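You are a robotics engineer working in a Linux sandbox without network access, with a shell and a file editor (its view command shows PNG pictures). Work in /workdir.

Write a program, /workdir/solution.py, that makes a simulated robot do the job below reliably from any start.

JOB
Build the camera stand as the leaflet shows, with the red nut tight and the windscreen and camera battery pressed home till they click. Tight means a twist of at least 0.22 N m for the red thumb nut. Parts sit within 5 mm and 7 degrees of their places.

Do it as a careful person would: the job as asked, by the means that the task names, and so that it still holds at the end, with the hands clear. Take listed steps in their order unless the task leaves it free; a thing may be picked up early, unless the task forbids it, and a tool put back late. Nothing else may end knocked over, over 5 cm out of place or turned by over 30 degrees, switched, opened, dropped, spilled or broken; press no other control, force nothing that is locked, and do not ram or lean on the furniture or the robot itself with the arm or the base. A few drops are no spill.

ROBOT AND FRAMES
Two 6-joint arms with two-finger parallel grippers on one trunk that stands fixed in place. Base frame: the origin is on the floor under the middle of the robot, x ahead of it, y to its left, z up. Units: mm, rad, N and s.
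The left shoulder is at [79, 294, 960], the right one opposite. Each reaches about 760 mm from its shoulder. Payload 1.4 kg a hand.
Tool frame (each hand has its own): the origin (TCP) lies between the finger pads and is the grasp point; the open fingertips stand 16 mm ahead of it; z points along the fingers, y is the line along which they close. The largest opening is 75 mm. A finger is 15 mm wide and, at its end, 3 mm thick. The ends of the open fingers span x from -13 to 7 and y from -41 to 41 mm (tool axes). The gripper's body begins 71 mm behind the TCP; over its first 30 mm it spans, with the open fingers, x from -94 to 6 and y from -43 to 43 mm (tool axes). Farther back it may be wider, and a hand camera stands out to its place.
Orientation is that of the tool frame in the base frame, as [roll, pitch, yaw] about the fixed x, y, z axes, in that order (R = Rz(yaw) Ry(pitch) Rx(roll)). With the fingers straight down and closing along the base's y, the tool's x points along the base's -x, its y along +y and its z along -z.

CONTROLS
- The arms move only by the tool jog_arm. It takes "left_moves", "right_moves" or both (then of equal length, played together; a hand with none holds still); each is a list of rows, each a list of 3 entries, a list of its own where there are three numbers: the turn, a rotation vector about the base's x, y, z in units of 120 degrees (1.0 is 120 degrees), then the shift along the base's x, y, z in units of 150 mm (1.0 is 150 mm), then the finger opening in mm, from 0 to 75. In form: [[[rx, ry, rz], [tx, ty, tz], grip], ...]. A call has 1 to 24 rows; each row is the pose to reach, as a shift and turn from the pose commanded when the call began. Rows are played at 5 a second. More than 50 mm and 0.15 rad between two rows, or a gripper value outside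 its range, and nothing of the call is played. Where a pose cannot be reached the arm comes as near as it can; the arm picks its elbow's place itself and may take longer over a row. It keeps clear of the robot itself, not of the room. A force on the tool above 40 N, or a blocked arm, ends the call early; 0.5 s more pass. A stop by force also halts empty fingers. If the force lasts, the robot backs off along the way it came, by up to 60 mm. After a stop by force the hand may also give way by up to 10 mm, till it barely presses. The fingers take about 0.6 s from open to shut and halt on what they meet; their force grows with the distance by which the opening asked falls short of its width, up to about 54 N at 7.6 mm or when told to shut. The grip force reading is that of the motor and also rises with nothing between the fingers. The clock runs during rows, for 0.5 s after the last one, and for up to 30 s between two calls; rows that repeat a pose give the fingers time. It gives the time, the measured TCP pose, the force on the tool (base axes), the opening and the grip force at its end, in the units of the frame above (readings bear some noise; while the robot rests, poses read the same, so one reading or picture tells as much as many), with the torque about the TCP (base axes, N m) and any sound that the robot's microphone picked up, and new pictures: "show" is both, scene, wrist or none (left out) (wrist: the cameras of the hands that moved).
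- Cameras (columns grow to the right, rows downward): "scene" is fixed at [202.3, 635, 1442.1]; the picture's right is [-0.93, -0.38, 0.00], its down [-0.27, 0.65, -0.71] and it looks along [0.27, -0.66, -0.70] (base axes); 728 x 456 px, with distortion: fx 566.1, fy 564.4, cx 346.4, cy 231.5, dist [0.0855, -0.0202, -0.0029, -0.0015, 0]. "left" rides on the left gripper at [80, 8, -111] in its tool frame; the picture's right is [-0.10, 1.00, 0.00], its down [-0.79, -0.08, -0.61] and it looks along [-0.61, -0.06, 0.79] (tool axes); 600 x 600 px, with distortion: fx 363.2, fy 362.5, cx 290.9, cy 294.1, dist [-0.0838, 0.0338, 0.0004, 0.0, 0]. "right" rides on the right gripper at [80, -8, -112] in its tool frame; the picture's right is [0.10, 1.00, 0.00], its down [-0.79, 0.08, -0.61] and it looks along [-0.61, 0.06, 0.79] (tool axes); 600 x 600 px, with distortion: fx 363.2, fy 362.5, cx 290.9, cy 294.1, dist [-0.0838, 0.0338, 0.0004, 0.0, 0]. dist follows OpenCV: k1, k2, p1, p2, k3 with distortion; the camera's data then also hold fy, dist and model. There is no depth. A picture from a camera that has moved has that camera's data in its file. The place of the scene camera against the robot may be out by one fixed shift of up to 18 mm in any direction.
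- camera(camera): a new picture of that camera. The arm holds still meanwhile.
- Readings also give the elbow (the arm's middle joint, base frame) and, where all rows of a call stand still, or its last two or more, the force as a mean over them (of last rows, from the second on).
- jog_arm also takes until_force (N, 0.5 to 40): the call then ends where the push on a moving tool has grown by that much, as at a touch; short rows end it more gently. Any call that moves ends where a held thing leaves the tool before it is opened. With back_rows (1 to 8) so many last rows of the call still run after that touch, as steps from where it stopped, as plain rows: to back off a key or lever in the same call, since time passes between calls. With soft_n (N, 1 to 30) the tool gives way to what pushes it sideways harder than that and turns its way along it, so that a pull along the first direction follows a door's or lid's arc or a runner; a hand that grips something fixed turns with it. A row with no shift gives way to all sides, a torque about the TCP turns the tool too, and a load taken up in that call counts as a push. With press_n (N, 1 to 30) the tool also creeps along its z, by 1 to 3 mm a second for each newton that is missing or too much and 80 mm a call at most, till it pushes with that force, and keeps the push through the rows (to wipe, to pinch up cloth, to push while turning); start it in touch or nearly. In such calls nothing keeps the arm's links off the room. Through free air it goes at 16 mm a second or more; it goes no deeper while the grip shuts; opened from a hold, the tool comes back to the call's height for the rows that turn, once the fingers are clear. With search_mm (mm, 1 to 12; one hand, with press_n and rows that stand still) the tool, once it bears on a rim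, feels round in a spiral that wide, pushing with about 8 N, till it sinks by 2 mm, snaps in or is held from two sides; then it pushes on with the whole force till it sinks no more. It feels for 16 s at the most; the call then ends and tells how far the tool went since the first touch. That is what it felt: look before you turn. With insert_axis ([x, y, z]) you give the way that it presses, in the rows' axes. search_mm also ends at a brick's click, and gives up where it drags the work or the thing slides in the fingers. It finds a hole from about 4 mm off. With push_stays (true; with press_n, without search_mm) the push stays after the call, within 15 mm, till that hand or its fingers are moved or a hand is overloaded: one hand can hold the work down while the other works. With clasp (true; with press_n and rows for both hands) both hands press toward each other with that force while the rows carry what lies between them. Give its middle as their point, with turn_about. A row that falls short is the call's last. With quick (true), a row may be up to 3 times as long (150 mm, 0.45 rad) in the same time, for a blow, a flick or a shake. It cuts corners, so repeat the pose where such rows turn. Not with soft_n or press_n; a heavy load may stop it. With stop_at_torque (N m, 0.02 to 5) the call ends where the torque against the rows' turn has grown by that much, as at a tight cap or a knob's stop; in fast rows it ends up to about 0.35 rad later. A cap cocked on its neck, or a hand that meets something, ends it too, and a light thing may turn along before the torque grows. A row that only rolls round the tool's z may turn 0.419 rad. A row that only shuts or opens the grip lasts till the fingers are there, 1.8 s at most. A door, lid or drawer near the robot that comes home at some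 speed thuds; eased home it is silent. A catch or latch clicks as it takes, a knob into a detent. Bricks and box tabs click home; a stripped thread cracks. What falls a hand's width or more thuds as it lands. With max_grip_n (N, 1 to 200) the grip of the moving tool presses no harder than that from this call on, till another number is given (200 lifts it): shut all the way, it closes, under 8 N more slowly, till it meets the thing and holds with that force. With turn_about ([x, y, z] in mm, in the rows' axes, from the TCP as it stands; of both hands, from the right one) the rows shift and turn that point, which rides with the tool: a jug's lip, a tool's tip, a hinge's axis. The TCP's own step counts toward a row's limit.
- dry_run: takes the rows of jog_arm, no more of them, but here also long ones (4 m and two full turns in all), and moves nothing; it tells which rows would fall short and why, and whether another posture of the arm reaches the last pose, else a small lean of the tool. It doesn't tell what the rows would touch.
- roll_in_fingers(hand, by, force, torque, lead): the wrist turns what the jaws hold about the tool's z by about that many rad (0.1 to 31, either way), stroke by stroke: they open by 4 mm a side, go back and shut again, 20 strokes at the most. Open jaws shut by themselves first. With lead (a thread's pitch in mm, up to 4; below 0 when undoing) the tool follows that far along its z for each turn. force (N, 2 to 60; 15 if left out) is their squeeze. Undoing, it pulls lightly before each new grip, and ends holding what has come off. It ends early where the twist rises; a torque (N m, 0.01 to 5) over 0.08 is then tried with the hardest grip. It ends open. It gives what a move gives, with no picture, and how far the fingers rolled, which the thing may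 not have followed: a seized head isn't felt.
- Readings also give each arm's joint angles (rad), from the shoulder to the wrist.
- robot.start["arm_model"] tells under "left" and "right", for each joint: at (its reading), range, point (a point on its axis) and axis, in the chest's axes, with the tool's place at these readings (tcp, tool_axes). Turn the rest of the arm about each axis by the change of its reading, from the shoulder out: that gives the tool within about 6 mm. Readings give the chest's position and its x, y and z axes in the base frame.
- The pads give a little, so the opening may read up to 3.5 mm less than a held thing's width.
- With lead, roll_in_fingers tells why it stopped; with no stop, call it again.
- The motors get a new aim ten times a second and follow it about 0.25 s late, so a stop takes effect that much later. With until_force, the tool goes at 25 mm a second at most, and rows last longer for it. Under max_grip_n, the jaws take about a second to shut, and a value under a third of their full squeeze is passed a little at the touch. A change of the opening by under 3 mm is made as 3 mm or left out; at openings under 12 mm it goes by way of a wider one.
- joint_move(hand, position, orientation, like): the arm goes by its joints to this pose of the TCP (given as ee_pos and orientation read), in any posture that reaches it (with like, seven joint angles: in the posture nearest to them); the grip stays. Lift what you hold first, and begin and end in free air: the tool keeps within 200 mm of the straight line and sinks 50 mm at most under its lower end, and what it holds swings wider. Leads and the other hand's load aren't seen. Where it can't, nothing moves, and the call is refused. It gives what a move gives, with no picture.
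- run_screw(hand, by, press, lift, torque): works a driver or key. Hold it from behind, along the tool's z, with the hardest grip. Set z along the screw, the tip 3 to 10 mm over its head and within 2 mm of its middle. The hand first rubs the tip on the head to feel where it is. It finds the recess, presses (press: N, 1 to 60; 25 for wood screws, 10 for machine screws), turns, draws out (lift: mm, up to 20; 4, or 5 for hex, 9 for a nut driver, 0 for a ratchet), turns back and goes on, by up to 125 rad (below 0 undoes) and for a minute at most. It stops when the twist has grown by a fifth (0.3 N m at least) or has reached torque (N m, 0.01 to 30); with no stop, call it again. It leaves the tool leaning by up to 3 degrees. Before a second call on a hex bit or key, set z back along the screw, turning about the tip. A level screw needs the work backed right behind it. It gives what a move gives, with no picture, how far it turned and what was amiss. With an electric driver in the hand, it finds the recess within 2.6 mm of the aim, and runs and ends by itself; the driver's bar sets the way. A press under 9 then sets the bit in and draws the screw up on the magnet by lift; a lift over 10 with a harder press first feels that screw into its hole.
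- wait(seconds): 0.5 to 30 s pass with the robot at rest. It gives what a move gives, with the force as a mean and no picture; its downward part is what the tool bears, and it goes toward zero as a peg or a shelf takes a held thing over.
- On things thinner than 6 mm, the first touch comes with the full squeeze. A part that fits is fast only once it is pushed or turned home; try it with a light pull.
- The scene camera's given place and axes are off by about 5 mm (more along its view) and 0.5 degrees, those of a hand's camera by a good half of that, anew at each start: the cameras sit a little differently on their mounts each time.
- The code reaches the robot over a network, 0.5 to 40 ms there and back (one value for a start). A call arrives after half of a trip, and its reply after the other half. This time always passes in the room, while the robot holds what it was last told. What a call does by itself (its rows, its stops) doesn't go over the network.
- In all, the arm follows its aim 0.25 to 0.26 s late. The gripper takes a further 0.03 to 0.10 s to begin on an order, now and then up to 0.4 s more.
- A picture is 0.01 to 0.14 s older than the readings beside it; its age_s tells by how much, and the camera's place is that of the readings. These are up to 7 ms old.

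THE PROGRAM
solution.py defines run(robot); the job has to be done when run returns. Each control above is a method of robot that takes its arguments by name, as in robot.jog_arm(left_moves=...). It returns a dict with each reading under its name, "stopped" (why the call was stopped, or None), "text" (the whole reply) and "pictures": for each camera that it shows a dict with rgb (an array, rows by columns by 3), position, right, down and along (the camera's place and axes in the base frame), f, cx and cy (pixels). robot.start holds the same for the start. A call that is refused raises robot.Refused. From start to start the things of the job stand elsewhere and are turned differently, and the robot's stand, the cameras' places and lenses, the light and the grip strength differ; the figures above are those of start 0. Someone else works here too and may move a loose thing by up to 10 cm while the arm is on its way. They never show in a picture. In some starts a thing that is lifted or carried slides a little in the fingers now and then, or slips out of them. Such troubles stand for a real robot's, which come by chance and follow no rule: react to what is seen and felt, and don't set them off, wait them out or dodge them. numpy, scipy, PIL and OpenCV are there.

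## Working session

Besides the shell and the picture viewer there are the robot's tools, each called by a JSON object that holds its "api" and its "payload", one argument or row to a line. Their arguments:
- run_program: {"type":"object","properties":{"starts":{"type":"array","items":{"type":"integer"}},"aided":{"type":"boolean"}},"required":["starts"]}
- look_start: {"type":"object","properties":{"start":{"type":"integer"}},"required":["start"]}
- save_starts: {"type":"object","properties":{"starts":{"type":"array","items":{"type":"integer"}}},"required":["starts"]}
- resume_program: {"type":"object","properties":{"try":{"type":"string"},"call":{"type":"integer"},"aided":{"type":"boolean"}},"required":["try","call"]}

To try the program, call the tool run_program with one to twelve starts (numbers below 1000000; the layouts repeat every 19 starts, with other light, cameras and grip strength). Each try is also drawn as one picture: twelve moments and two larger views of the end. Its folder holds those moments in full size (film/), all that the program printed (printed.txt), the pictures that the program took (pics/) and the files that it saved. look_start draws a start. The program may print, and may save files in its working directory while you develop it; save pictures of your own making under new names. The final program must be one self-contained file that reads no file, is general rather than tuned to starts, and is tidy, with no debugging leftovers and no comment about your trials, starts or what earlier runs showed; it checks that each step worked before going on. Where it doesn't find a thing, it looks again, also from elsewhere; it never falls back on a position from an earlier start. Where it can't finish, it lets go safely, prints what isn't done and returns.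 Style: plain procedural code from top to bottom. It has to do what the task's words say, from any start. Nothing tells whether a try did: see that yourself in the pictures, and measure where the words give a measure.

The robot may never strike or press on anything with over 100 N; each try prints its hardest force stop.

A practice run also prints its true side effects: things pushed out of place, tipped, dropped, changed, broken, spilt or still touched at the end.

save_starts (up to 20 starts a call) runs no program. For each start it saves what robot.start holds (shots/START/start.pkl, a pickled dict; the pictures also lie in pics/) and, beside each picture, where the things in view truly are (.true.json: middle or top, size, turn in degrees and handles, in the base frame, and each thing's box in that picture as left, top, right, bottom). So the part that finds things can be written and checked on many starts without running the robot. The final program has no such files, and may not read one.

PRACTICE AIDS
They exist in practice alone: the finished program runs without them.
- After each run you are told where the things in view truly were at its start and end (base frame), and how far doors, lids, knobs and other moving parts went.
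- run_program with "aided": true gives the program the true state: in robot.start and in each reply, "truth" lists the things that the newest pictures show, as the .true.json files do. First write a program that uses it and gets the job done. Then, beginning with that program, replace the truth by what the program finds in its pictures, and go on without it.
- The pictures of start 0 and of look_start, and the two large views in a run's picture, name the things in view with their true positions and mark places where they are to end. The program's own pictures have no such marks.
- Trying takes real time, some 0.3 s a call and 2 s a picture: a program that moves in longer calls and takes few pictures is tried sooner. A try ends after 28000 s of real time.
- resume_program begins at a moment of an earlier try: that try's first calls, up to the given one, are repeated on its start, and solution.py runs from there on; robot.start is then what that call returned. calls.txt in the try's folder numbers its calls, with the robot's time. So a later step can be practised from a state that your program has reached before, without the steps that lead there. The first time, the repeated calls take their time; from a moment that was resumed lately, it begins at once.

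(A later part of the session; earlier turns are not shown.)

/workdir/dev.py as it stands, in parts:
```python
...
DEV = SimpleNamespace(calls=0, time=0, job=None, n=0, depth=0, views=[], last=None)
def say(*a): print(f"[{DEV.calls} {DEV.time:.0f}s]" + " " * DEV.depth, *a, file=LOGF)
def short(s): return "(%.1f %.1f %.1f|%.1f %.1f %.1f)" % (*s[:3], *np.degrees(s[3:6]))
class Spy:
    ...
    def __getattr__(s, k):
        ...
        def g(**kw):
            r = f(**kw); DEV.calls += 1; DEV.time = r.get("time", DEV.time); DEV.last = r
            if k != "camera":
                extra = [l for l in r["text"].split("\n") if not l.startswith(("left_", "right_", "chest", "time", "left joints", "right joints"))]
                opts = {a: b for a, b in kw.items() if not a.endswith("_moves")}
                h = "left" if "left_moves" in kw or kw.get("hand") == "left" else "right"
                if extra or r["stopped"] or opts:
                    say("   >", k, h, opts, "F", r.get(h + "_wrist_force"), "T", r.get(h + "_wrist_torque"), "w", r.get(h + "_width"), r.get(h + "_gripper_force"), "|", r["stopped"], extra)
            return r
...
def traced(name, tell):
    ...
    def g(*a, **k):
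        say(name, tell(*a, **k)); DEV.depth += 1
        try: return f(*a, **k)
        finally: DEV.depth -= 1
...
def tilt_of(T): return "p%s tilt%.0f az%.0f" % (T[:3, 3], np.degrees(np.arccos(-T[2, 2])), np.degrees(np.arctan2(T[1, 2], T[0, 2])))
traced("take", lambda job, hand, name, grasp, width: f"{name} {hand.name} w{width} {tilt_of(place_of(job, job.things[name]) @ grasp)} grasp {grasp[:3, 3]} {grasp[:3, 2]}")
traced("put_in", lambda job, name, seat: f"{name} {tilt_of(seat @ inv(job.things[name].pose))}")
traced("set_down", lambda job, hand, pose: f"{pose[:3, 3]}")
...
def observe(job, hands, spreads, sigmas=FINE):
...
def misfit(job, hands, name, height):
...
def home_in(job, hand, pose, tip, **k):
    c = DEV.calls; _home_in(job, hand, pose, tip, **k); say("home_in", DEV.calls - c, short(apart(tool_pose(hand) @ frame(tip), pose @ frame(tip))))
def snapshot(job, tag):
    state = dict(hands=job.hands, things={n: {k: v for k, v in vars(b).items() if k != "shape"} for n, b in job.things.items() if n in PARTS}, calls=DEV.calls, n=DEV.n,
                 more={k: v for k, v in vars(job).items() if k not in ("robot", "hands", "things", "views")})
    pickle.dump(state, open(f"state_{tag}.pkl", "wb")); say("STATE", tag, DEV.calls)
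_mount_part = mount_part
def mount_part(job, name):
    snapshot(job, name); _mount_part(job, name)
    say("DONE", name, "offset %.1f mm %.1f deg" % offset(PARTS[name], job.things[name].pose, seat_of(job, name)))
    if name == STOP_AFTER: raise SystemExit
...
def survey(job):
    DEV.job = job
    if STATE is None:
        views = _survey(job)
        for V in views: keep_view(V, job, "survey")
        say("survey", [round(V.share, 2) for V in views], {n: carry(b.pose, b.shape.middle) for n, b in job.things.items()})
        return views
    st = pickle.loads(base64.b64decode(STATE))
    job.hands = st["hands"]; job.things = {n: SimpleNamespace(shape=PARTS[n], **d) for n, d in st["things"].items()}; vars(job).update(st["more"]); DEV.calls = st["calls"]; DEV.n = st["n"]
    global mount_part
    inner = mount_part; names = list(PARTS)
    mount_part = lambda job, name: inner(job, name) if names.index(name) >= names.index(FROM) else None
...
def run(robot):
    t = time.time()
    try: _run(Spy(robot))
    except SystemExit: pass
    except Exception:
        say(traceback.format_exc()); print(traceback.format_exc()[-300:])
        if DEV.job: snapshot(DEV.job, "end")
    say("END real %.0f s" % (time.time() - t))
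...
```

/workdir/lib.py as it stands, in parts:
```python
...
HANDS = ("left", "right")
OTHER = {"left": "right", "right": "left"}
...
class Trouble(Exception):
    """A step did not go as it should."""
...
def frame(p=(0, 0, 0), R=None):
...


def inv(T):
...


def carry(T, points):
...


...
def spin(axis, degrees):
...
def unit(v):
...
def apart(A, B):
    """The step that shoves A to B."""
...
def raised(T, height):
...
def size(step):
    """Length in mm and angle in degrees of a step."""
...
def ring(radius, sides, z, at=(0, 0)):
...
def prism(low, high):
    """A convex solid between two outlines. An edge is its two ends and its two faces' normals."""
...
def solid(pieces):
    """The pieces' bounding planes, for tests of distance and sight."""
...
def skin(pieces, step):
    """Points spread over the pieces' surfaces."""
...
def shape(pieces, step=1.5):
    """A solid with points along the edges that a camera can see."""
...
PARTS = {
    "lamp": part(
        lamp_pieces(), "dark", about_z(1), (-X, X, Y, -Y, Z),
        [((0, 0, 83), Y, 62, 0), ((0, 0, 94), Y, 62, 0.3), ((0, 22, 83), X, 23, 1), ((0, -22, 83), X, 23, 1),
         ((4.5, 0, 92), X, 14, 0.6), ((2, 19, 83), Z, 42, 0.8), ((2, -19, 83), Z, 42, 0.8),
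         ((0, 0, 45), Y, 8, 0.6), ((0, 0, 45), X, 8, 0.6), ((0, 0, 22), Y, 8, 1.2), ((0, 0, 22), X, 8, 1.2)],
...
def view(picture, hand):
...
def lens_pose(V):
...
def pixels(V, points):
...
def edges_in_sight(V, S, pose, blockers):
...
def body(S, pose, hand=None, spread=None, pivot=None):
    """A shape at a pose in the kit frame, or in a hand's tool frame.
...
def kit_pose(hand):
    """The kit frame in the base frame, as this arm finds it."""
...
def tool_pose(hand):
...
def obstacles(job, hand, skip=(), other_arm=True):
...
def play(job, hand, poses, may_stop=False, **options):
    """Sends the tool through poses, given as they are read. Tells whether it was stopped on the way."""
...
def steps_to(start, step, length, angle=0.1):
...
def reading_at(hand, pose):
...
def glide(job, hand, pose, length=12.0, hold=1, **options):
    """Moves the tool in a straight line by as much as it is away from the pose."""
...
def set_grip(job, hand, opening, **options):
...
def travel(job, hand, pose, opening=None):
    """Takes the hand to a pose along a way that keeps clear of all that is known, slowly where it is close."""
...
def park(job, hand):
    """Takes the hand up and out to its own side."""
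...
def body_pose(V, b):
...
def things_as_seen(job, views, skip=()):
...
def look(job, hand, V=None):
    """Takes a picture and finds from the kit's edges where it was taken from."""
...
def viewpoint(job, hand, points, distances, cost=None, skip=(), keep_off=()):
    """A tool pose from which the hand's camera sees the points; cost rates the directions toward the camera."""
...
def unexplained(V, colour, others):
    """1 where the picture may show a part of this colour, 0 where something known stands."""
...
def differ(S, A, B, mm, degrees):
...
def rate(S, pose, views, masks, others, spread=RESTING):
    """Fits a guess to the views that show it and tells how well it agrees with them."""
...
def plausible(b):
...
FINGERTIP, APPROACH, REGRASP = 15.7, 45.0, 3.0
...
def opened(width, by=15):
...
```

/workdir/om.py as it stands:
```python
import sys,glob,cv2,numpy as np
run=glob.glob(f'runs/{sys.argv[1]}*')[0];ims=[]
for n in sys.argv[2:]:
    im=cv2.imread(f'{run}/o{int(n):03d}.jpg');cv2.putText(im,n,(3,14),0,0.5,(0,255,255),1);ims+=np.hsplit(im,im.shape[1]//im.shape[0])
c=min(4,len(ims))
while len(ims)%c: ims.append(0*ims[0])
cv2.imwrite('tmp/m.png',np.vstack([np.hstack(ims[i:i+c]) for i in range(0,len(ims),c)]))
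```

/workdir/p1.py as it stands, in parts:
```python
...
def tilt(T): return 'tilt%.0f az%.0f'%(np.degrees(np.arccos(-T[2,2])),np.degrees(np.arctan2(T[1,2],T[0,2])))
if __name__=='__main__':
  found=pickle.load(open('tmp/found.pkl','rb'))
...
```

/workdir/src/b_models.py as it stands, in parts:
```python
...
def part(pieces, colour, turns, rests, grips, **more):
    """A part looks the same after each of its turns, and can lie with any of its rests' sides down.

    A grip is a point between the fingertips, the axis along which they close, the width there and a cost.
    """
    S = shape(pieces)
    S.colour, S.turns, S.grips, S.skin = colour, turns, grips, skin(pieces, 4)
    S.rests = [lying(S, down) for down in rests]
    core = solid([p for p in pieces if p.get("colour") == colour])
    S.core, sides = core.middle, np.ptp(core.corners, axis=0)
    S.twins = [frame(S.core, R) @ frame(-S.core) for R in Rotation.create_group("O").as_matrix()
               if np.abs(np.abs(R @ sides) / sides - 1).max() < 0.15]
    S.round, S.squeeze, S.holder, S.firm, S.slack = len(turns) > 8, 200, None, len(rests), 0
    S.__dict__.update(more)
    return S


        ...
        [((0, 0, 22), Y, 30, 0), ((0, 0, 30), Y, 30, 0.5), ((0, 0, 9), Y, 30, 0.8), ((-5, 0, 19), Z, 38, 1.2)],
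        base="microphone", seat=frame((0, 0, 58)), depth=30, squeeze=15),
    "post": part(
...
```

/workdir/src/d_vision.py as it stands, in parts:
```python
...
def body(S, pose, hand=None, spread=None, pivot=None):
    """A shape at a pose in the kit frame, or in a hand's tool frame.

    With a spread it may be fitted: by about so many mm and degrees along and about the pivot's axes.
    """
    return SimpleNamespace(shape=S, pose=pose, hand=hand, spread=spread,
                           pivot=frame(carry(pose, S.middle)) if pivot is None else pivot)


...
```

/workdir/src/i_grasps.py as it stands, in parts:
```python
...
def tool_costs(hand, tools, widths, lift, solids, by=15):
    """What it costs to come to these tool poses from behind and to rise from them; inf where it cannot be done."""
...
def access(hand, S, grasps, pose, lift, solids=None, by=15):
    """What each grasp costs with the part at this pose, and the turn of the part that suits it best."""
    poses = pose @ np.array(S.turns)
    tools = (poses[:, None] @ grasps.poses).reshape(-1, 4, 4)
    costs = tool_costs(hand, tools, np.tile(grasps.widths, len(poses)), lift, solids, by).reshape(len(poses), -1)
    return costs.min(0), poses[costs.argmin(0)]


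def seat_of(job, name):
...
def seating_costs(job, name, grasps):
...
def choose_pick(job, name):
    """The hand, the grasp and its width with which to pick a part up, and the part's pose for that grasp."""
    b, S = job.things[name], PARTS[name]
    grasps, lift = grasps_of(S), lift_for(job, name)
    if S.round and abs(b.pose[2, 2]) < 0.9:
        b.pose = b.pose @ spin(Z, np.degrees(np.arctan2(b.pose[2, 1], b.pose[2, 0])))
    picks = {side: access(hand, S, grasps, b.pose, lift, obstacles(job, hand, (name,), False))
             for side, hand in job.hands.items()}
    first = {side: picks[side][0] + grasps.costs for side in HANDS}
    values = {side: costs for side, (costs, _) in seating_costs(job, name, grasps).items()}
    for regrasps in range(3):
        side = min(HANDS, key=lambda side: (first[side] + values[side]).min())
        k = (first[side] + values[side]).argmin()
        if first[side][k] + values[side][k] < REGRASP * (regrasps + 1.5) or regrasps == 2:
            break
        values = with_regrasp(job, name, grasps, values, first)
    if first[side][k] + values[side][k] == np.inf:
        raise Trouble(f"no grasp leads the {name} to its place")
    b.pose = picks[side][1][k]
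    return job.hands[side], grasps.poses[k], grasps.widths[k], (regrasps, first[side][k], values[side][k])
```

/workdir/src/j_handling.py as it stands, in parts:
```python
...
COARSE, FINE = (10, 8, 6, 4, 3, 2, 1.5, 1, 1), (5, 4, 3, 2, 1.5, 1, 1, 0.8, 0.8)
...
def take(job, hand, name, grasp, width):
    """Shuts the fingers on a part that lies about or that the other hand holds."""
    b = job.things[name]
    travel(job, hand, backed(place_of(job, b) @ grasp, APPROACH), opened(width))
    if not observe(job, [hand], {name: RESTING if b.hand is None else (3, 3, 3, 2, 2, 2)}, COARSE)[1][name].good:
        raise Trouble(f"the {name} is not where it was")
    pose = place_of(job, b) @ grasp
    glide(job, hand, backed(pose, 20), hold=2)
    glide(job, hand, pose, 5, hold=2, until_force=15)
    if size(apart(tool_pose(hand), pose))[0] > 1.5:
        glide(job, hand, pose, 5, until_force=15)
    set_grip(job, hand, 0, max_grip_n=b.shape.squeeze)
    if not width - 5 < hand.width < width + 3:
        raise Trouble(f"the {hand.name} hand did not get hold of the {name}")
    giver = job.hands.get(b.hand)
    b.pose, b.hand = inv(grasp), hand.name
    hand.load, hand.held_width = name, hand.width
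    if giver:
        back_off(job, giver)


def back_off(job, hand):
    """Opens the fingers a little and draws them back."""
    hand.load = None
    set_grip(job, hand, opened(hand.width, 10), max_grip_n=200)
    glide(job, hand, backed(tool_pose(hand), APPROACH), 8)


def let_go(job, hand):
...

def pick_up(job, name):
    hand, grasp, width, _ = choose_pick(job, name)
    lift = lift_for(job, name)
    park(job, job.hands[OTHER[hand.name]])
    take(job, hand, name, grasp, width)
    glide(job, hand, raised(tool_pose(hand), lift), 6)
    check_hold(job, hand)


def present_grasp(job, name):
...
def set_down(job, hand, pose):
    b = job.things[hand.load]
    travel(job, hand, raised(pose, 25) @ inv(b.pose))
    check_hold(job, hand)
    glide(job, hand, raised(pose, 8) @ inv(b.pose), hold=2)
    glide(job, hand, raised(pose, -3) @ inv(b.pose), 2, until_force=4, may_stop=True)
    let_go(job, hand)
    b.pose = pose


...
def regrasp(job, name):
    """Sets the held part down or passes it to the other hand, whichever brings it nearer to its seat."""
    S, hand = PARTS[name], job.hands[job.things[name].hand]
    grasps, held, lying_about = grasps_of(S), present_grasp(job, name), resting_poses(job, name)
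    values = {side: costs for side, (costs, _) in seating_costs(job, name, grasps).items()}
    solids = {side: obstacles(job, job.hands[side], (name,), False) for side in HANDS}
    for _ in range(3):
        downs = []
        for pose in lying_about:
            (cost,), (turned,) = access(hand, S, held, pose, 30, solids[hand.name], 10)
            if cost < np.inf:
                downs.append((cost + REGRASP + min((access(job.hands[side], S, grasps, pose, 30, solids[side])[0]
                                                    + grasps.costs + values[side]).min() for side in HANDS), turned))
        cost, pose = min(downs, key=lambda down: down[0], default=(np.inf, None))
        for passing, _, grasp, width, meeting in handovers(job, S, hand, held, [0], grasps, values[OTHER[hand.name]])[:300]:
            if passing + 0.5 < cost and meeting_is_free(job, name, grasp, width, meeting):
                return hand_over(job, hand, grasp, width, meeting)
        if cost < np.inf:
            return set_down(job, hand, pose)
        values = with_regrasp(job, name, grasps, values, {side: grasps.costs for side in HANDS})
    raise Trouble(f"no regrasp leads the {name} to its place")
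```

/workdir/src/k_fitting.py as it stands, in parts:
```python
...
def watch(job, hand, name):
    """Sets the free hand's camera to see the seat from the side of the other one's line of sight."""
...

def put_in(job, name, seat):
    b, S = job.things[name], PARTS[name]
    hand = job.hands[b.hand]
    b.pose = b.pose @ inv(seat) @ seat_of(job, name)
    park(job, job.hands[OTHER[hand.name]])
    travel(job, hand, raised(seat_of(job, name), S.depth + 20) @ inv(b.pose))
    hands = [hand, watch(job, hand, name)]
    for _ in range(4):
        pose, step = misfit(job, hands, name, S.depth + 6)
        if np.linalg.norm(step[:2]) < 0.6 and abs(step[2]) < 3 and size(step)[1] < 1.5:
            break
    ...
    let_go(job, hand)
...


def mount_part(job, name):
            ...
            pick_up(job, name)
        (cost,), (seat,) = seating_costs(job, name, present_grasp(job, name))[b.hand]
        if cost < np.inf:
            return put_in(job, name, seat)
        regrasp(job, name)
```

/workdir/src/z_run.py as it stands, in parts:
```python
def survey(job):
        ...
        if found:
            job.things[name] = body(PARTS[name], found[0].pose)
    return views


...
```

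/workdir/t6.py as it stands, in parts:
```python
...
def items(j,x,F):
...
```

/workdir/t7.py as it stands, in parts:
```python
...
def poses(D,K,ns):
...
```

View /workdir/tmp/m.png

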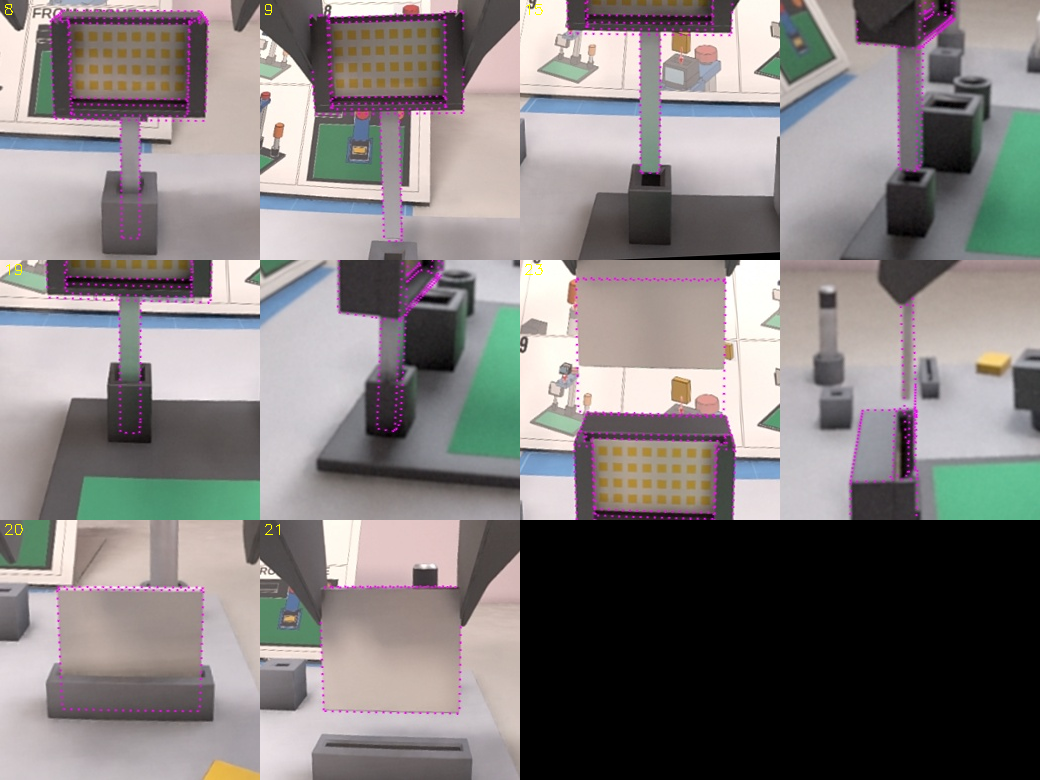

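```bash
cd /workdir; cat > vw.py <<'EOF'
from lib import *
import pickle,glob,sys
np.set_printoptions(precision=2,suppress=True,linewidth=200)
def load(run,n):
    d=pickle.load(open(glob.glob(f'runs/{run}*/v{n:03d}.pkl')[0],'rb'));raw=cv2.imdecode(d['pic']['rgb'],1)
    V=view(dict(d['pic'],rgb=raw),d['hand']);V.raw=raw;V.tool,V.mount,V.doubt,V.white,V.things,V.tag=d['tool'],d['mount'],d['doubt'],d['white'],d['things'],d['tag']
    V.robot=[body(solid([prism(a,b) for a,b in ps]),T,h) for h,T,ps in d['robot']]
    return V
def crop(V,centre,half,px=340,items=(),gamma=.7):
    centre=np.array(centre,float);c=pixels(V,centre);hw=half*363/np.linalg.norm(lens_pose(V)[:3,3]-centre);sc=px/(2*hw)
    up=pixels(V,centre+Z)-c;A=cv2.getRotationMatrix2D((float(c[0]),float(c[1])),np.degrees(np.arctan2(up[0],-up[1])),sc);A[:,2]+=px/2-c
    im=cv2.warpAffine((255*(V.raw[:,:,::-1]/255.)**gamma).astype(np.uint8),A,(px,px),flags=cv2.INTER_CUBIC)
    for S,T in items:
        i=edges_in_sight(V,S,T,[(o.shape,body_pose(V,o),1) for o in V.robot])[::2]
        for u in pixels(V,carry(T,S.P[i]))@A[:,:2].T+A[:,2]: cv2.circle(im,(int(u[0]*8),int(u[1]*8)),4,(255,0,255),-1,cv2.LINE_AA,3)
    return im
def sheet(ims,c=3):
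    c=min(c,len(ims));ims=list(ims)
    while len(ims)%c: ims.append(0*ims[0])
    cv2.imwrite('tmp/m.png',np.vstack([np.hstack(ims[i:i+c]) for i in range(0,len(ims),c)]))
if __name__=='__main__':
    sheet([cv2.resize(load(sys.argv[1],int(n)).raw[::-1,::-1,::-1],(400,400),interpolation=cv2.INTER_AREA) for n in sys.argv[2:]])
EOF
python - <<'EOF'
from vw import *
A,B,C=load('010',21),load('010',22),load('010',23)
sheet([crop(A,carry(A.things['diffuser'][2],[0,0,35]),60),crop(B,carry(B.things['diffuser'][2],[0,0,35]),60),crop(C,carry(B.things['lamp'][2],[0,0,115]),40)])
EOF
```

```text
(no output)
```

View /workdir/tmp/m.png

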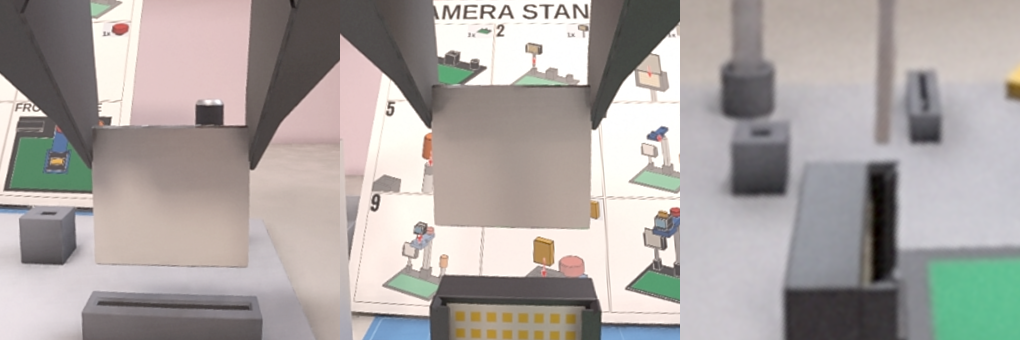

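```bash
cd /workdir; sed -n 52,60p runs/010_start5/calls.txt | cut -c1-250; ls runs/010_start5/film; python - <<'EOF'
from vw import *
for n in (20,21,22):
    V=load('010',n);print(V.tool[:3,3],V.things['diffuser'][1][:3,3],V.things['diffuser'][2][:3,3],V.things['diffuser'][2][:3,2])
EOF
```

```text
52 96.1 s jog_arm
53 98.0 s jog_arm
54 98.0 s camera
55 103.1 s jog_arm
56 108.1 s jog_arm
57 108.1 s camera
58 108.1 s camera
00_0s.png
01_11s.png
02_21s.png
03_34s.png
04_43s.png
05_55s.png
06_60s.png
07_72s.png
08_78s.png
09_92s.png
10_98s.png
11_108s.png
[  -7.68 -256.12   83.23] [  31.33 -255.27   -0.05] [  31.33 -255.27   -0.05] [-0.04  0.    1.  ]
[  24.21 -254.43   81.34] [33.25 -0.05 37.35] [  29.13 -254.93   31.68] [-0.01  0.01  1.  ]
[ 47.08  78.21 191.31] [43.86 -0.08 46.49] [ 52.24  77.7  127.85] [-0.03  0.01  1.  ]
```

View /workdir/runs/010_start5/film.png

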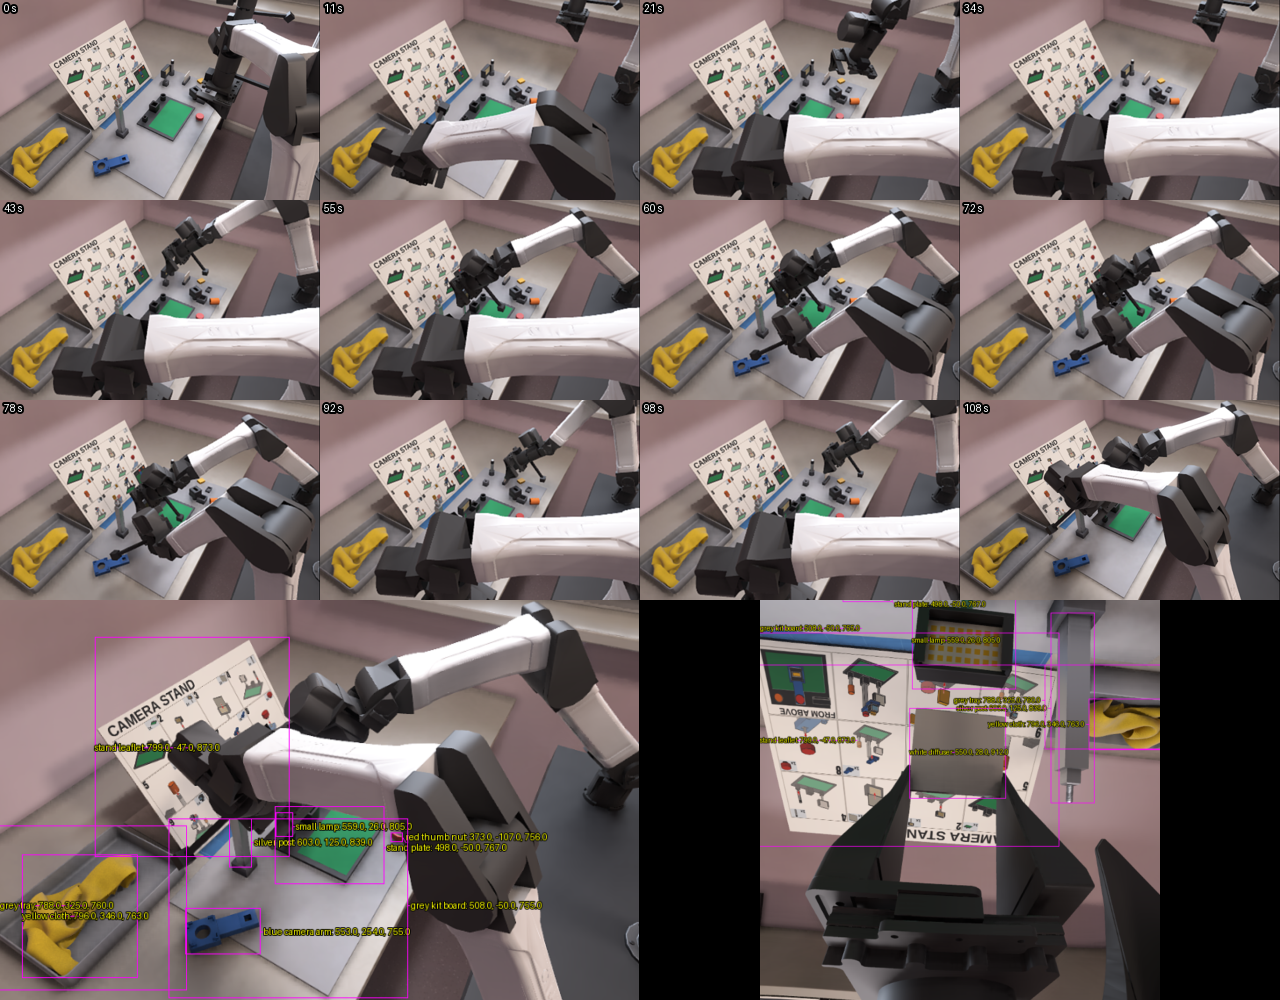

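```bash
cd /workdir; python - <<'EOF'
p='/workdir/src/i_grasps.py';s=open(p).read()
s=s.replace('''    poses = pose @ np.array(S.turns)
    tools = (poses[:, None] @ grasps.poses).reshape(-1, 4, 4)
    costs = tool_costs(hand, tools, np.tile(grasps.widths, len(poses)), lift, solids, by).reshape(len(poses), -1)
    return costs.min(0), poses[costs.argmin(0)]''','''    turns = np.array(S.turns)
    tools = (pose @ turns[:, None] @ grasps.poses).reshape(-1, 4, 4)
    costs = tool_costs(hand, tools, np.tile(grasps.widths, len(turns)), lift, solids, by).reshape(len(turns), -1)
    return costs.min(0), turns[costs.argmin(0)]''')
s=s.replace('    b.pose = picks[side][1][k]\n','    b.pose = b.pose @ picks[side][1][k]\n')
open(p,'w').write(s)
p='/workdir/src/j_handling.py';s=open(p).read()
s=s.replace('for side in HANDS), turned))','for side in HANDS), pose @ turned))');open(p,'w').write(s)
p='/workdir/src/k_fitting.py';s=open(p).read()
s=s.replace('def put_in(job, name, seat):','def put_in(job, name):').replace("    b.pose = b.pose @ inv(seat) @ seat_of(job, name)\n","")
s=s.replace('''        (cost,), (seat,) = seating_costs(job, name, present_grasp(job, name))[b.hand]
        if cost < np.inf:
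            return put_in(job, name, seat)''','''        (cost,), (turned,) = seating_costs(job, name, present_grasp(job, name))[b.hand]
        if cost < np.inf:
            b.pose = b.pose @ inv(turned)
            return put_in(job, name)''')
open(p,'w').write(s)
p='/workdir/dev.py';s=open(p).read()
s=s.replace('lambda job, name, seat: f"{name} {tilt_of(seat @','lambda job, name: f"{name} {tilt_of(seat_of(job, name) @').replace('[round(V.share, 2) for V in views], {n: carry(b.pose, b.shape.middle) for n, b in job.things.items()}','" ".join("%.2f" % V.share for V in views), "missing", [n for n in PARTS if n not in job.things]')
s=s.replace('say(traceback.format_exc()); print(traceback.format_exc()[-300:])','say(*[f"{f.name}:{f.lineno}" for f in traceback.extract_tb(sys.exc_info()[2])], repr(sys.exc_info()[1])); print(repr(sys.exc_info()[1]))')
open(p,'w').write(s)
EOF
python mk.py from=010:diffuser stop=arm
```

```text
resume 010_start5 call 46
```

{"api": "resume_program", "payload": {
  "try": "010_start5",
  "call": 46
}}

```text
start 5: the program ran to its end; ended at 212 s after 69 calls; force stops 0; side effects: rig screen is still touched; picture: runs/011_start5/film.png
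truly, at the start (base frame, mm): silver post middle [603.0, 125.0, 839.0], turned -90.0 degrees; blue camera arm middle [553.0, 254.0, 755.0], turned 141.0 degrees; black camera middle [441.0, -211.0, 775.0], turned -26.0 degrees; small lamp middle [603.0, -230.0, 797.0], turned -90.0 degrees; white diffuser middle [528.0, -305.0, 770.0], turned -90.0 degrees; silver microphone middle [618.0, -320.0, 789.0], turned -90.0 degrees; red thumb nut middle [373.0, -107.0, 756.0], turned -105.0 degrees; yellow camera battery middle [464.0, -341.0, 751.0], turned 153.0 degrees; orange windscreen middle [354.0, -227.0, 759.0], turned -57.0 degrees; stand plate middle [498.0, -50.0, 767.0], turned -90.0 degrees; grey kit board middle [508.0, -50.0, 755.0], turned -90.0 degrees
truly, at the end (base frame, mm): silver post middle [603.0, 125.0, 839.0], turned -90.0 degrees; blue camera arm middle [553.0, 254.0, 755.0], turned 141.0 degrees; black camera middle [442.0, -211.0, 775.0], turned -26.0 degrees; small lamp middle [560.0, 26.0, 805.0], turned -90.0 degrees; white diffuser middle [508.0, 49.0, 755.0], turned -82.0 degrees; silver microphone middle [560.0, -126.0, 797.0], turned -104.0 degrees; red thumb nut middle [373.0, -107.0, 756.0], turned -105.0 degrees; yellow camera battery middle [464.0, -341.0, 751.0], turned 153.0 degrees; orange windscreen middle [354.0, -228.0, 760.0], turned -58.0 degrees; grey kit board middle [508.0, -50.0, 755.0], turned -90.0 degrees; stand plate middle [498.0, -50.0, 767.0], turned -90.0 degrees
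Trouble('the right hand did not get hold of the windscreen')
```

```bash
cd /workdir; cut -c1-300 runs/011*/log.txt | grep -v "None \[\]$"
```

```text
[46 0s] STATE diffuser 46
[47 86s] take diffuser right w55.0 p[  24.3 -255.9   49.5] tilt45 az-1 grasp [-5.4  0.  49.4] [ 0.7  0.  -0.7]
[49 90s]  o020 r kit0.90 (0.3 -0.7 -0.4|0.0 -0.0 -0.3) diffuser 0.98/124 (0.7 1.2 0.1|0.8 -4.1 0.8)
[55 98s] o021 r kit0.91 (-0.4 1.0 -0.6|-0.0 0.2 -0.0) diffuser 0.97/159 (1.3 -0.0 -0.9|0.3 2.6 -0.0)
[55 98s] put_in diffuser p[ 49.2  76.7 122.3] tilt50 az-2
[59 108s]  o023 r kit0.98 (-0.0 0.6 0.4|-0.0 -0.0 0.2) l kit0.93 (0.4 -0.2 -1.0|0.1 -0.0 -0.1) diffuser 0.98/233 (0.1 -0.1 -0.1|-0.6 0.0 -0.6) lamp 0.79/746 (-0.1 0.1 -0.5|0.0 0.8 1.7)
[59 108s]  misfit 45 (0.5 -0.4 -13.1|0.3 0.4 0.2) F [-0.3 -0.1  1.2]
[63 116s]  home_in 4 (-0.6 0.1 0.3|-0.0 0.2 0.1)
[65 116s]  o025 r kit0.96 (-0.3 0.3 -0.0|0.1 0.0 0.1) l kit0.91 (0.0 -0.1 -0.3|0.0 0.0 -0.1) diffuser 0.94/208 (0.1 -0.2 0.0|-0.6 -0.6 -0.4) lamp 0.82/707 (-0.2 0.1 -0.4|0.2 0.4 0.7)
[65 116s]  misfit 45 (-0.5 -0.4 0.0|-0.0 1.2 0.0) F [2.  1.7 2. ]
[66 117s]     > jog_arm right {'until_force': 10} F [-3.9, -4.8, -2.3] T [-0.01, -0.04, 0.01] w 54.1 19.1 | stopped in row 2 (right hand): the force on the tool changed by as much as was asked; the commanded pose now lies on the row's line, as far along as the tool got ["stopped in row 2 (right hand
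[68 117s]  o027 r kit0.94 (0.2 -0.3 -0.0|0.0 -0.0 0.0) l kit0.90 (0.1 -0.1 -0.2|0.0 0.0 -0.1) diffuser 0.90/208 (-0.2 -0.1 0.2|-0.3 0.2 -0.2) lamp 0.80/709 (-0.2 0.1 0.0|0.0 0.1 0.0)
[68 117s]  misfit 0 (-0.8 -0.6 -44.1|-0.0 1.0 -0.3) F [-3.9 -4.8 -2.3]
[69 135s]     > jog_arm right {'press_n': 10, 'search_mm': 4, 'insert_axis': [0, 0, -1]} F [-0.2, -2.4, 9.0] T [-0.28, -0.08, 0.05] w 54.2 18.7 | None ['the right tool went since the first touch: [-0.3, -0.5, -1.2]']
[71 135s]  o029 r kit0.74 (3.1 -3.1 3.4|-0.1 -0.6 -0.3) l kit0.91 (-0.1 -0.1 -0.0|0.0 0.0 -0.1) diffuser 0.96/121 (-0.6 0.4 -0.5|1.9 5.0 0.4) lamp 0.69/713 (-0.2 -0.1 0.1|0.9 0.0 0.3)
[71 135s]  misfit 0 (-7.6 -2.9 -39.0|-0.2 3.5 3.4) F [ 0.1 -0.1  9.2]
[71 135s]  let_go F [ 0.1 -0.1  9.2] slack (-0.7 -3.1 8.7|-2.0 6.9 1.6)
[75 138s]  o031 r kit0.91 (-1.6 1.1 -2.6|0.1 0.3 0.2) l kit0.87 (0.1 -0.1 0.0|0.0 0.0 -0.0) diffuser 0.41/438 (4.9 1.2 2.0|-3.0 -0.8 -4.7)
[75 138s] DONE diffuser offset 39.4 mm 4.9 deg
[75 138s] STATE microphone 75
[76 144s] take microphone right w16.0 p[ 117.6 -271.    58.5] tilt60 az15 grasp [-2.3  0.  59.4] [ 0.9  0.  -0.5]
[78 149s]  o032 r kit0.85 (-0.6 0.1 -1.5|0.2 0.2 -0.2) microphone 1.00/100 (0.2 0.5 -1.2|-0.1 0.9 0.3)
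[84 157s] o033 r kit0.87 (-0.6 -1.3 -0.3|-0.1 0.0 -0.1) microphone 0.93/96 (-5.0 0.1 1.1|-0.1 -0.9 0.8)
[84 157s] put_in microphone p[ 56.5 -76.3  62.7] tilt59 az-0
[89 166s]  o035 r kit0.86 (0.5 -1.0 -0.0|-0.0 -0.1 0.1) l kit0.89 (0.7 1.2 0.8|-0.0 0.1 0.1) microphone 0.85/193 (0.1 -0.1 -2.7|0.5 0.7 -0.2)
[89 166s]  misfit 32.4 (11.6 -0.4 5.6|-0.0 0.6 0.0) F [-0.9 -0.4  4.2]
[93 175s]  home_in 4 (0.1 0.5 0.0|0.3 -0.3 0.1)
[95 175s]  o037 r kit0.85 (-0.7 1.5 -0.6|0.0 0.0 0.3) l kit0.90 (0.1 -0.0 0.2|0.0 0.0 -0.0) microphone 0.89/187 (0.9 -0.1 0.1|0.1 -0.5 0.2)
[95 175s]  misfit 32.4 (0.7 -1.1 1.3|0.1 0.2 -0.0) F [-1.8  0.3  1.5]
[96 177s]  home_in 1 (-0.4 0.3 0.9|0.0 0.3 0.1)
[98 177s]  o039 r kit0.86 (-0.4 0.4 0.0|0.0 -0.0 0.1) l kit0.91 (0.1 0.0 0.1|0.0 0.0 -0.0) microphone 0.87/188 (-0.1 -0.1 0.1|0.1 0.4 0.2)
[98 177s]  misfit 32.4 (0.1 0.1 0.7|-0.1 -0.1 -0.0) F [-0.9 -0.1  2.3]
[99 179s]     > jog_arm right {'until_force': 10} F [-1.1, 0.3, 2.6] T [0.05, 0.12, -0.01] w 14.6 50.8 | stopped in row 7 (right hand): the force on the tool changed by as much as was asked; the commanded pose now lies on the row's line, as far along as the tool got ["stopped in row 7 (right hand): 
[101 179s]  o041 r kit0.85 (0.2 0.2 -0.0|0.0 -0.1 0.0) l kit0.90 (-0.3 -0.1 0.0|0.0 -0.0 -0.1) microphone 0.89/138 (0.7 0.0 -0.0|0.1 -0.4 -0.0)
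[101 179s]  misfit 0 (-1.1 -0.1 -22.4|0.0 0.7 -0.0) F [-1.1  0.3  2.6]
[102 185s]     > jog_arm right {'press_n': 10, 'search_mm': 4, 'insert_axis': [0, 0, -1]} F [-3.8, -0.6, 4.2] T [-0.02, 0.11, -0.03] w 14.6 50.6 | stopped in row 2 (right hand): it sank and bears again, or is held from two sides; the commanded pose is now the measured one ['the right tool went since
[104 185s]  o043 r kit0.88 (0.3 -0.3 -0.3|-0.1 -0.1 -0.1) l kit0.86 (-0.4 -0.3 0.0|0.0 0.0 -0.1) microphone 0.82/80 (1.6 -0.1 -0.9|-0.1 1.5 0.6)
[104 185s]  misfit 0 (-3.6 -0.8 1.6|-1.3 4.1 0.0) F [-3.7 -0.6  8.6]
[104 185s]  let_go F [-3.7 -0.6  8.6] slack (0.0 0.0 0.0|0.0 0.0 0.0)
[108 188s]  o045 r kit0.93 (0.2 -2.0 -1.6|-0.1 0.1 -0.1) l kit0.88 (-0.3 -0.1 0.0|-0.0 -0.0 -0.1) microphone 0.91/218 (0.1 0.4 -0.6|-1.1 3.4 -0.7)
[108 188s] DONE microphone offset 2.2 mm 0.6 deg
[108 188s] STATE windscreen 108
[110 202s] take windscreen right w30.0 p[-145.  -177.7   19.6] tilt30 az33 grasp [ 6.7  0.  18.1] [-0.9  0.   0.5]
[112 206s]  o046 r kit0.86 (1.3 0.4 0.6|-0.0 0.1 0.0) windscreen 0.57/217 (3.2 1.8 -1.1|3.9 -0.6 -1.5)
[115 212s] run:1796 run:1697 <lambda>:1792 mount_part:1777 mount_part:1661 pick_up:1543 g:1725 take:1512 Trouble('the right hand did not get hold of the windscreen')
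[115 212s] STATE end 115
[115 212s] END real 84 s
```

```bash
cd /workdir; tail -6 runs/011*/log.txt | cut -c1-250; grep -o "\['the right tool went.*\]\|\[\"stopped.*" runs/011*/log.txt | cut -c1-400; python om.py 011 25 29 33 39 46
```

```text
[112 206s]  o046 r kit0.86 (1.3 0.4 0.6|-0.0 0.1 0.0) windscreen 0.57/217 (3.2 1.8 -1.1|3.9 -0.6 -1.5)
[114 210s]     > jog_arm right {'until_force': 15} F [-2.4, -1.0, 2.0] T [0.01, 0.01, 0.06] w 44.7 0.0 | None []
[115 212s]     > jog_arm right {'max_grip_n': 15} F [2.1, -1.2, 0.0] T [0.02, 0.03, 0.03] w 23.6 8.9 | None []
[115 212s] run:1796 run:1697 <lambda>:1792 mount_part:1777 mount_part:1661 pick_up:1543 g:1725 take:1512 Trouble('the right hand did not get hold of the windscreen')
[115 212s] STATE end 115
[115 212s] END real 84 s
["stopped in row 2 (right hand): the force on the tool changed by as much as was asked; the commanded pose now lies on the row's line, as far along as the tool got"]
['the right tool went since the first touch: [-0.3, -0.5, -1.2]']
["stopped in row 7 (right hand): the force on the tool changed by as much as was asked; the commanded pose now lies on the row's line, as far along as the tool got"]
['the right tool went since the first touch: [0.7, -0.4, -23.2]', 'stopped in row 2 (right hand): it sank and bears again, or is held from two sides; the commanded pose is now the measured one']
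```

View /workdir/tmp/m.png

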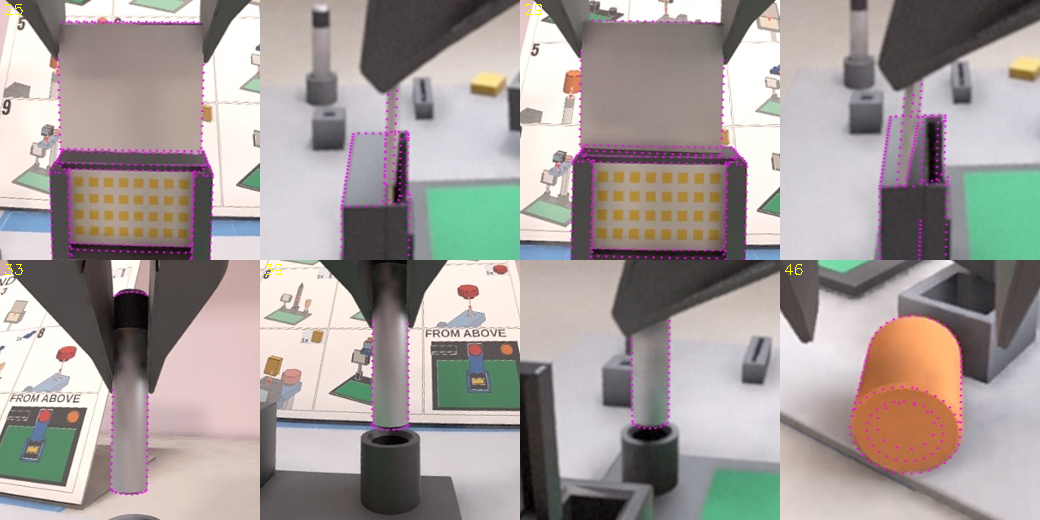

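```bash
cd /workdir; python - <<'EOF'
from vw import *
L=PARTS['lamp']
A,B,C,D=load('010',9),load('011',22),load('011',23),load('011',31)
E=load('010',8)
sheet([crop(A,carry(A.things['lamp'][2],[-8,22,92]),18,gamma=.5),crop(B,carry(B.things['lamp'][2],[-8,22,95]),18,gamma=.5),crop(B,carry(B.things['lamp'][2],[-8,-22,95]),18,gamma=.5),
crop(C,carry(B.things['lamp'][2],[-5,0,104]),22,gamma=.5),crop(B,carry(B.things['lamp'][2],[-8,22,70]),18,gamma=.5),crop(B,carry(B.things['lamp'][2],[-8,22,95]),18,items=[(L,B.things['lamp'][2])],gamma=.5)])
EOF
```

```text
(no output)
```

View /workdir/tmp/m.png

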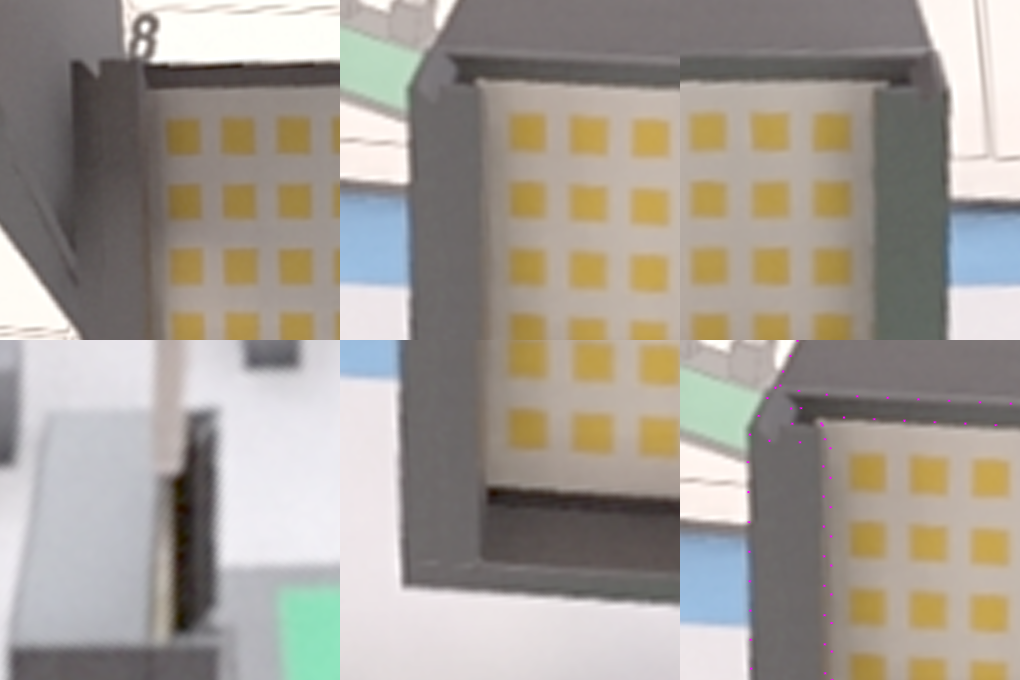

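```bash
cd /workdir; python - <<'EOF'
p='/workdir/src/j_handling.py';s=open(p).read()
s=s.replace('''    glide(job, hand, pose, 5, hold=2, until_force=15)
    if size(apart(tool_pose(hand), pose))[0] > 1.5:
        glide(job, hand, pose, 5, until_force=15)
    set_grip(job, hand, 0, max_grip_n=b.shape.squeeze)
    if not width - 5 < hand.width < width + 3:''','''    glide(job, hand, pose, 5, hold=2)
    miss = size(apart(tool_pose(hand), pose))[0]
    if miss > 6:
        raise Trouble(f"the {hand.name} hand met something on its way to the {name}")
    if miss > 1.5:
        glide(job, hand, pose, 5)
    set_grip(job, hand, 0, max_grip_n=b.shape.squeeze)
    if not width - 4 - b.shape.give < hand.width < width + 3:''')
s=s.replace('''    hand.load, hand.held_width = name, hand.width
''','''    hand.load, hand.held_width = name, width
''')
s=s.replace("    set_grip(job, hand, opened(hand.width, 10), max_grip_n=200)","    set_grip(job, hand, opened(hand.held_width, 9), max_grip_n=200)")
s=s.replace("glide(job, hand, raised(pose, -3) @ inv(b.pose), 2, until_force=4, may_stop=True)","glide(job, hand, raised(pose, -1) @ inv(b.pose), 3)")
s=s.replace('''def pick_up(job, name):
''','''def make_sure(job, name):
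    """Looks at a part from close by till it is clear which way round it lies."""
    b, S = job.things[name], PARTS[name]
    taken = []
    while len(b.rivals) > 1 and b.rivals[0][0] - b.rivals[1][0] < 40 and len(taken) < 3:
        hand = job.hands["left" if carry(kit_pose(job.hands["left"]) @ b.pose, S.middle)[1] > 0 else "right"]
        axis = b.pose[:3, :3] @ S.telltale
        park(job, job.hands[OTHER[hand.name]])
        travel(job, hand, viewpoint(job, hand, carry(b.pose, S.skin[::40]), (170, 210, 260), lambda back: 4 * (
            1 - np.abs(back @ axis)) + sum(2 * (back @ old > 0.9) for old in taken), (name,)))
        V = look(job, hand)
        taken.append(unit(lens_pose(V)[:3, 3] - b.pose[:3, 3]))
        others = things_as_seen(job, [], (name,))
        mask = unexplained(V, S.colour, others)
        fits = [rate(S, pose, [V], [mask], others) for _, pose in b.rivals]
        if not any(plausible(fit) for fit in fits):
            raise Trouble(f"the {name} is not where it was")
        b.rivals = sorted(((score + fit.score, pose) for (score, pose), fit in zip(b.rivals, fits)), key=lambda r: -r[0])
        b.pose = b.rivals[0][1]
    b.rivals = []


def pick_up(job, name):
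    make_sure(job, name)
''')
open(p,'w').write(s)
p='/workdir/src/d_vision.py';s=open(p).read()
s=s.replace("return SimpleNamespace(shape=S, pose=pose, hand=hand, spread=spread,","return SimpleNamespace(shape=S, pose=pose, hand=hand, spread=spread, rivals=[],");open(p,'w').write(s)
p='/workdir/src/b_models.py';s=open(p).read()
s=s.replace('S.round, S.squeeze, S.holder, S.firm, S.slack = len(turns) > 8, 200, None, len(rests), 0','S.round, S.firm, S.holder, S.telltale, S.squeeze, S.give, S.slack = len(turns) > 8, len(rests), None, X, 200, 0, 0')
s=s.replace('depth=30, squeeze=15)','depth=30, squeeze=8, give=6, telltale=Z)')
open(p,'w').write(s)
p='/workdir/src/z_run.py';s=open(p).read()
s=s.replace('''found[0].pose)
''','''found[0].pose)
            job.things[name].rivals = [(b.score, b.pose) for b in found]
''');open(p,'w').write(s)
p='/workdir/src/k_fitting.py';s=open(p).read()
a=s.index('def put_in');b=s.index('def mount_part')
s=s[:a]+'''def line_up(job, hands, name, aside):
    """Brings the held part just over its seat's mouth; gives the tool pose in which it would be home."""
    hand, b, height = hands[0], job.things[name], PARTS[name].depth + 5
    for last in (False, False, False, True):
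        pose, step = misfit(job, hands, name, height)
        pose, step = frame(aside) @ pose, step + np.r_[aside, 0, 0, 0]
        if last or np.linalg.norm(step[:2]) < 0.6 and abs(step[2]) < 3 and size(step)[1] < 1.5:
            return raised(pose, -height)
        home_in(job, hand, pose, b.pose[:3, 3])


def sink(job, hand, home, heights):
    """Lowers the tool from height to height over a pose till it is held up; gives the height that it has got to."""
    for height in heights:
        drop = raised(home, height)[2, 3] - tool_pose(hand)[2, 3]
        glide(job, hand, raised(tool_pose(hand), drop), 2.5)
        reached = tool_pose(hand)[2, 3] - home[2, 3]
        if reached > height + 3:
            break
    return reached


def put_in(job, name):
    b, S = job.things[name], PARTS[name]
    hand = job.hands[b.hand]
    park(job, job.hands[OTHER[hand.name]])
    travel(job, hand, raised(seat_of(job, name), S.depth + 20) @ inv(b.pose))
    hands = [hand, watch(job, hand, name)]
    for aside in [0 * X, 0 * X, *ring(1.2, 4, 0)]:
        home = line_up(job, hands, name, aside)
        reached = sink(job, hand, home, np.linspace(S.depth - 6, S.slack - 1.5, int((S.depth - S.slack) / 8) + 1))
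        misfit(job, hands, name, 0)
        if reached < S.depth - 3.5 or name == "nut":
            break
        glide(job, hand, raised(home, S.depth + 8))
    if name == "nut":
        return
    let_go(job, hand)
    observe(job, hands, {name: (2, 2, 8, 2, 2, 3)}, COARSE)
    if name in ("windscreen", "battery"):
        press_home(job, hands, name)
        observe(job, hands, {name: (2, 2, 8, 2, 2, 3)}, COARSE)


def press_home(job, hands, name):
    """Presses on a part's top with the shut fingertips till it clicks."""
    b, S, hand = job.things[name], PARTS[name], hands[0]
    top = carry(b.pose, S.corners[:, 2].max() * Z)
    tools = np.array([frame(top) @ spin(Z, heading) @ spin(Y, 180 - tilt) @ frame((-5.6, 0, -FINGERTIP))
                      for heading in range(-90, 91, 15) for tilt in (15, 30, 45, 60)])
    costs = tool_costs(hand, tools, np.zeros(len(tools)), 25, obstacles(job, hand, (name,)), 0) + tools[:, 2, 2]
    if costs.min() == np.inf:
        raise Trouble(f"the {name} cannot be pressed home")
    pose = tools[costs.argmin()]
    travel(job, hand, raised(pose, 20), 0)
    home_in(job, hand, raised(pose, 5), (5.6, 0, FINGERTIP), 1.0)
    job.heard = ""
    for _ in range(12):
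        play(job, hand, steps_to(hand.aim, np.r_[-3 * Z, 0, 0, 0], 2) + [raised(hand.aim, -3)] * 2, may_stop=True)
        say("press", short(apart(pose, tool_pose(hand))), short(apart(hand.read, hand.aim)), hand.force)
        if "click" in job.heard or hand.read[2, 3] - hand.aim[2, 3] > 14:
            break
    observe(job, hands, {name: (2, 2, 8, 2, 2, 3)}, COARSE)
    play(job, hand, steps_to(hand.aim, apart(hand.aim, reading_at(hand, raised(pose, 20))), 6))


'''+s[b:]
open(p,'w').write(s)
p='/workdir/dev.py';s=open(p).read()
s=s.replace('def snapshot','''_sink = sink
def sink(job, hand, home, heights):
    r = _sink(job, hand, home, heights); say("sink", np.array(heights), "reached %.1f" % r, short(apart(home, tool_pose(hand))), "slack", short(apart(hand.read, hand.aim)), "F", hand.force); return r
_make_sure = make_sure
def make_sure(job, name):
    b = job.things[name]; r = [round(float(s)) for s, _ in b.rivals]; T = b.pose; c = DEV.calls; _make_sure(job, name); say("make_sure", name, r, "calls", DEV.calls - c, "changed", differ(b.shape, T, b.pose, 6, 25))
def snapshot''').replace('if extra or r["stopped"] or opts:','if extra or r["stopped"] or k != "jog_arm":').replace('"|", r["stopped"], extra)','"|", extra)')
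s=s.replace('say(name, tell(*a, **k)); DEV.depth += 1','say(name, tell(*a, **k)); DEV.depth += 0')
open(p,'w').write(s)
EOF
python mk.py stop=nut
```

```text
(no output)
```

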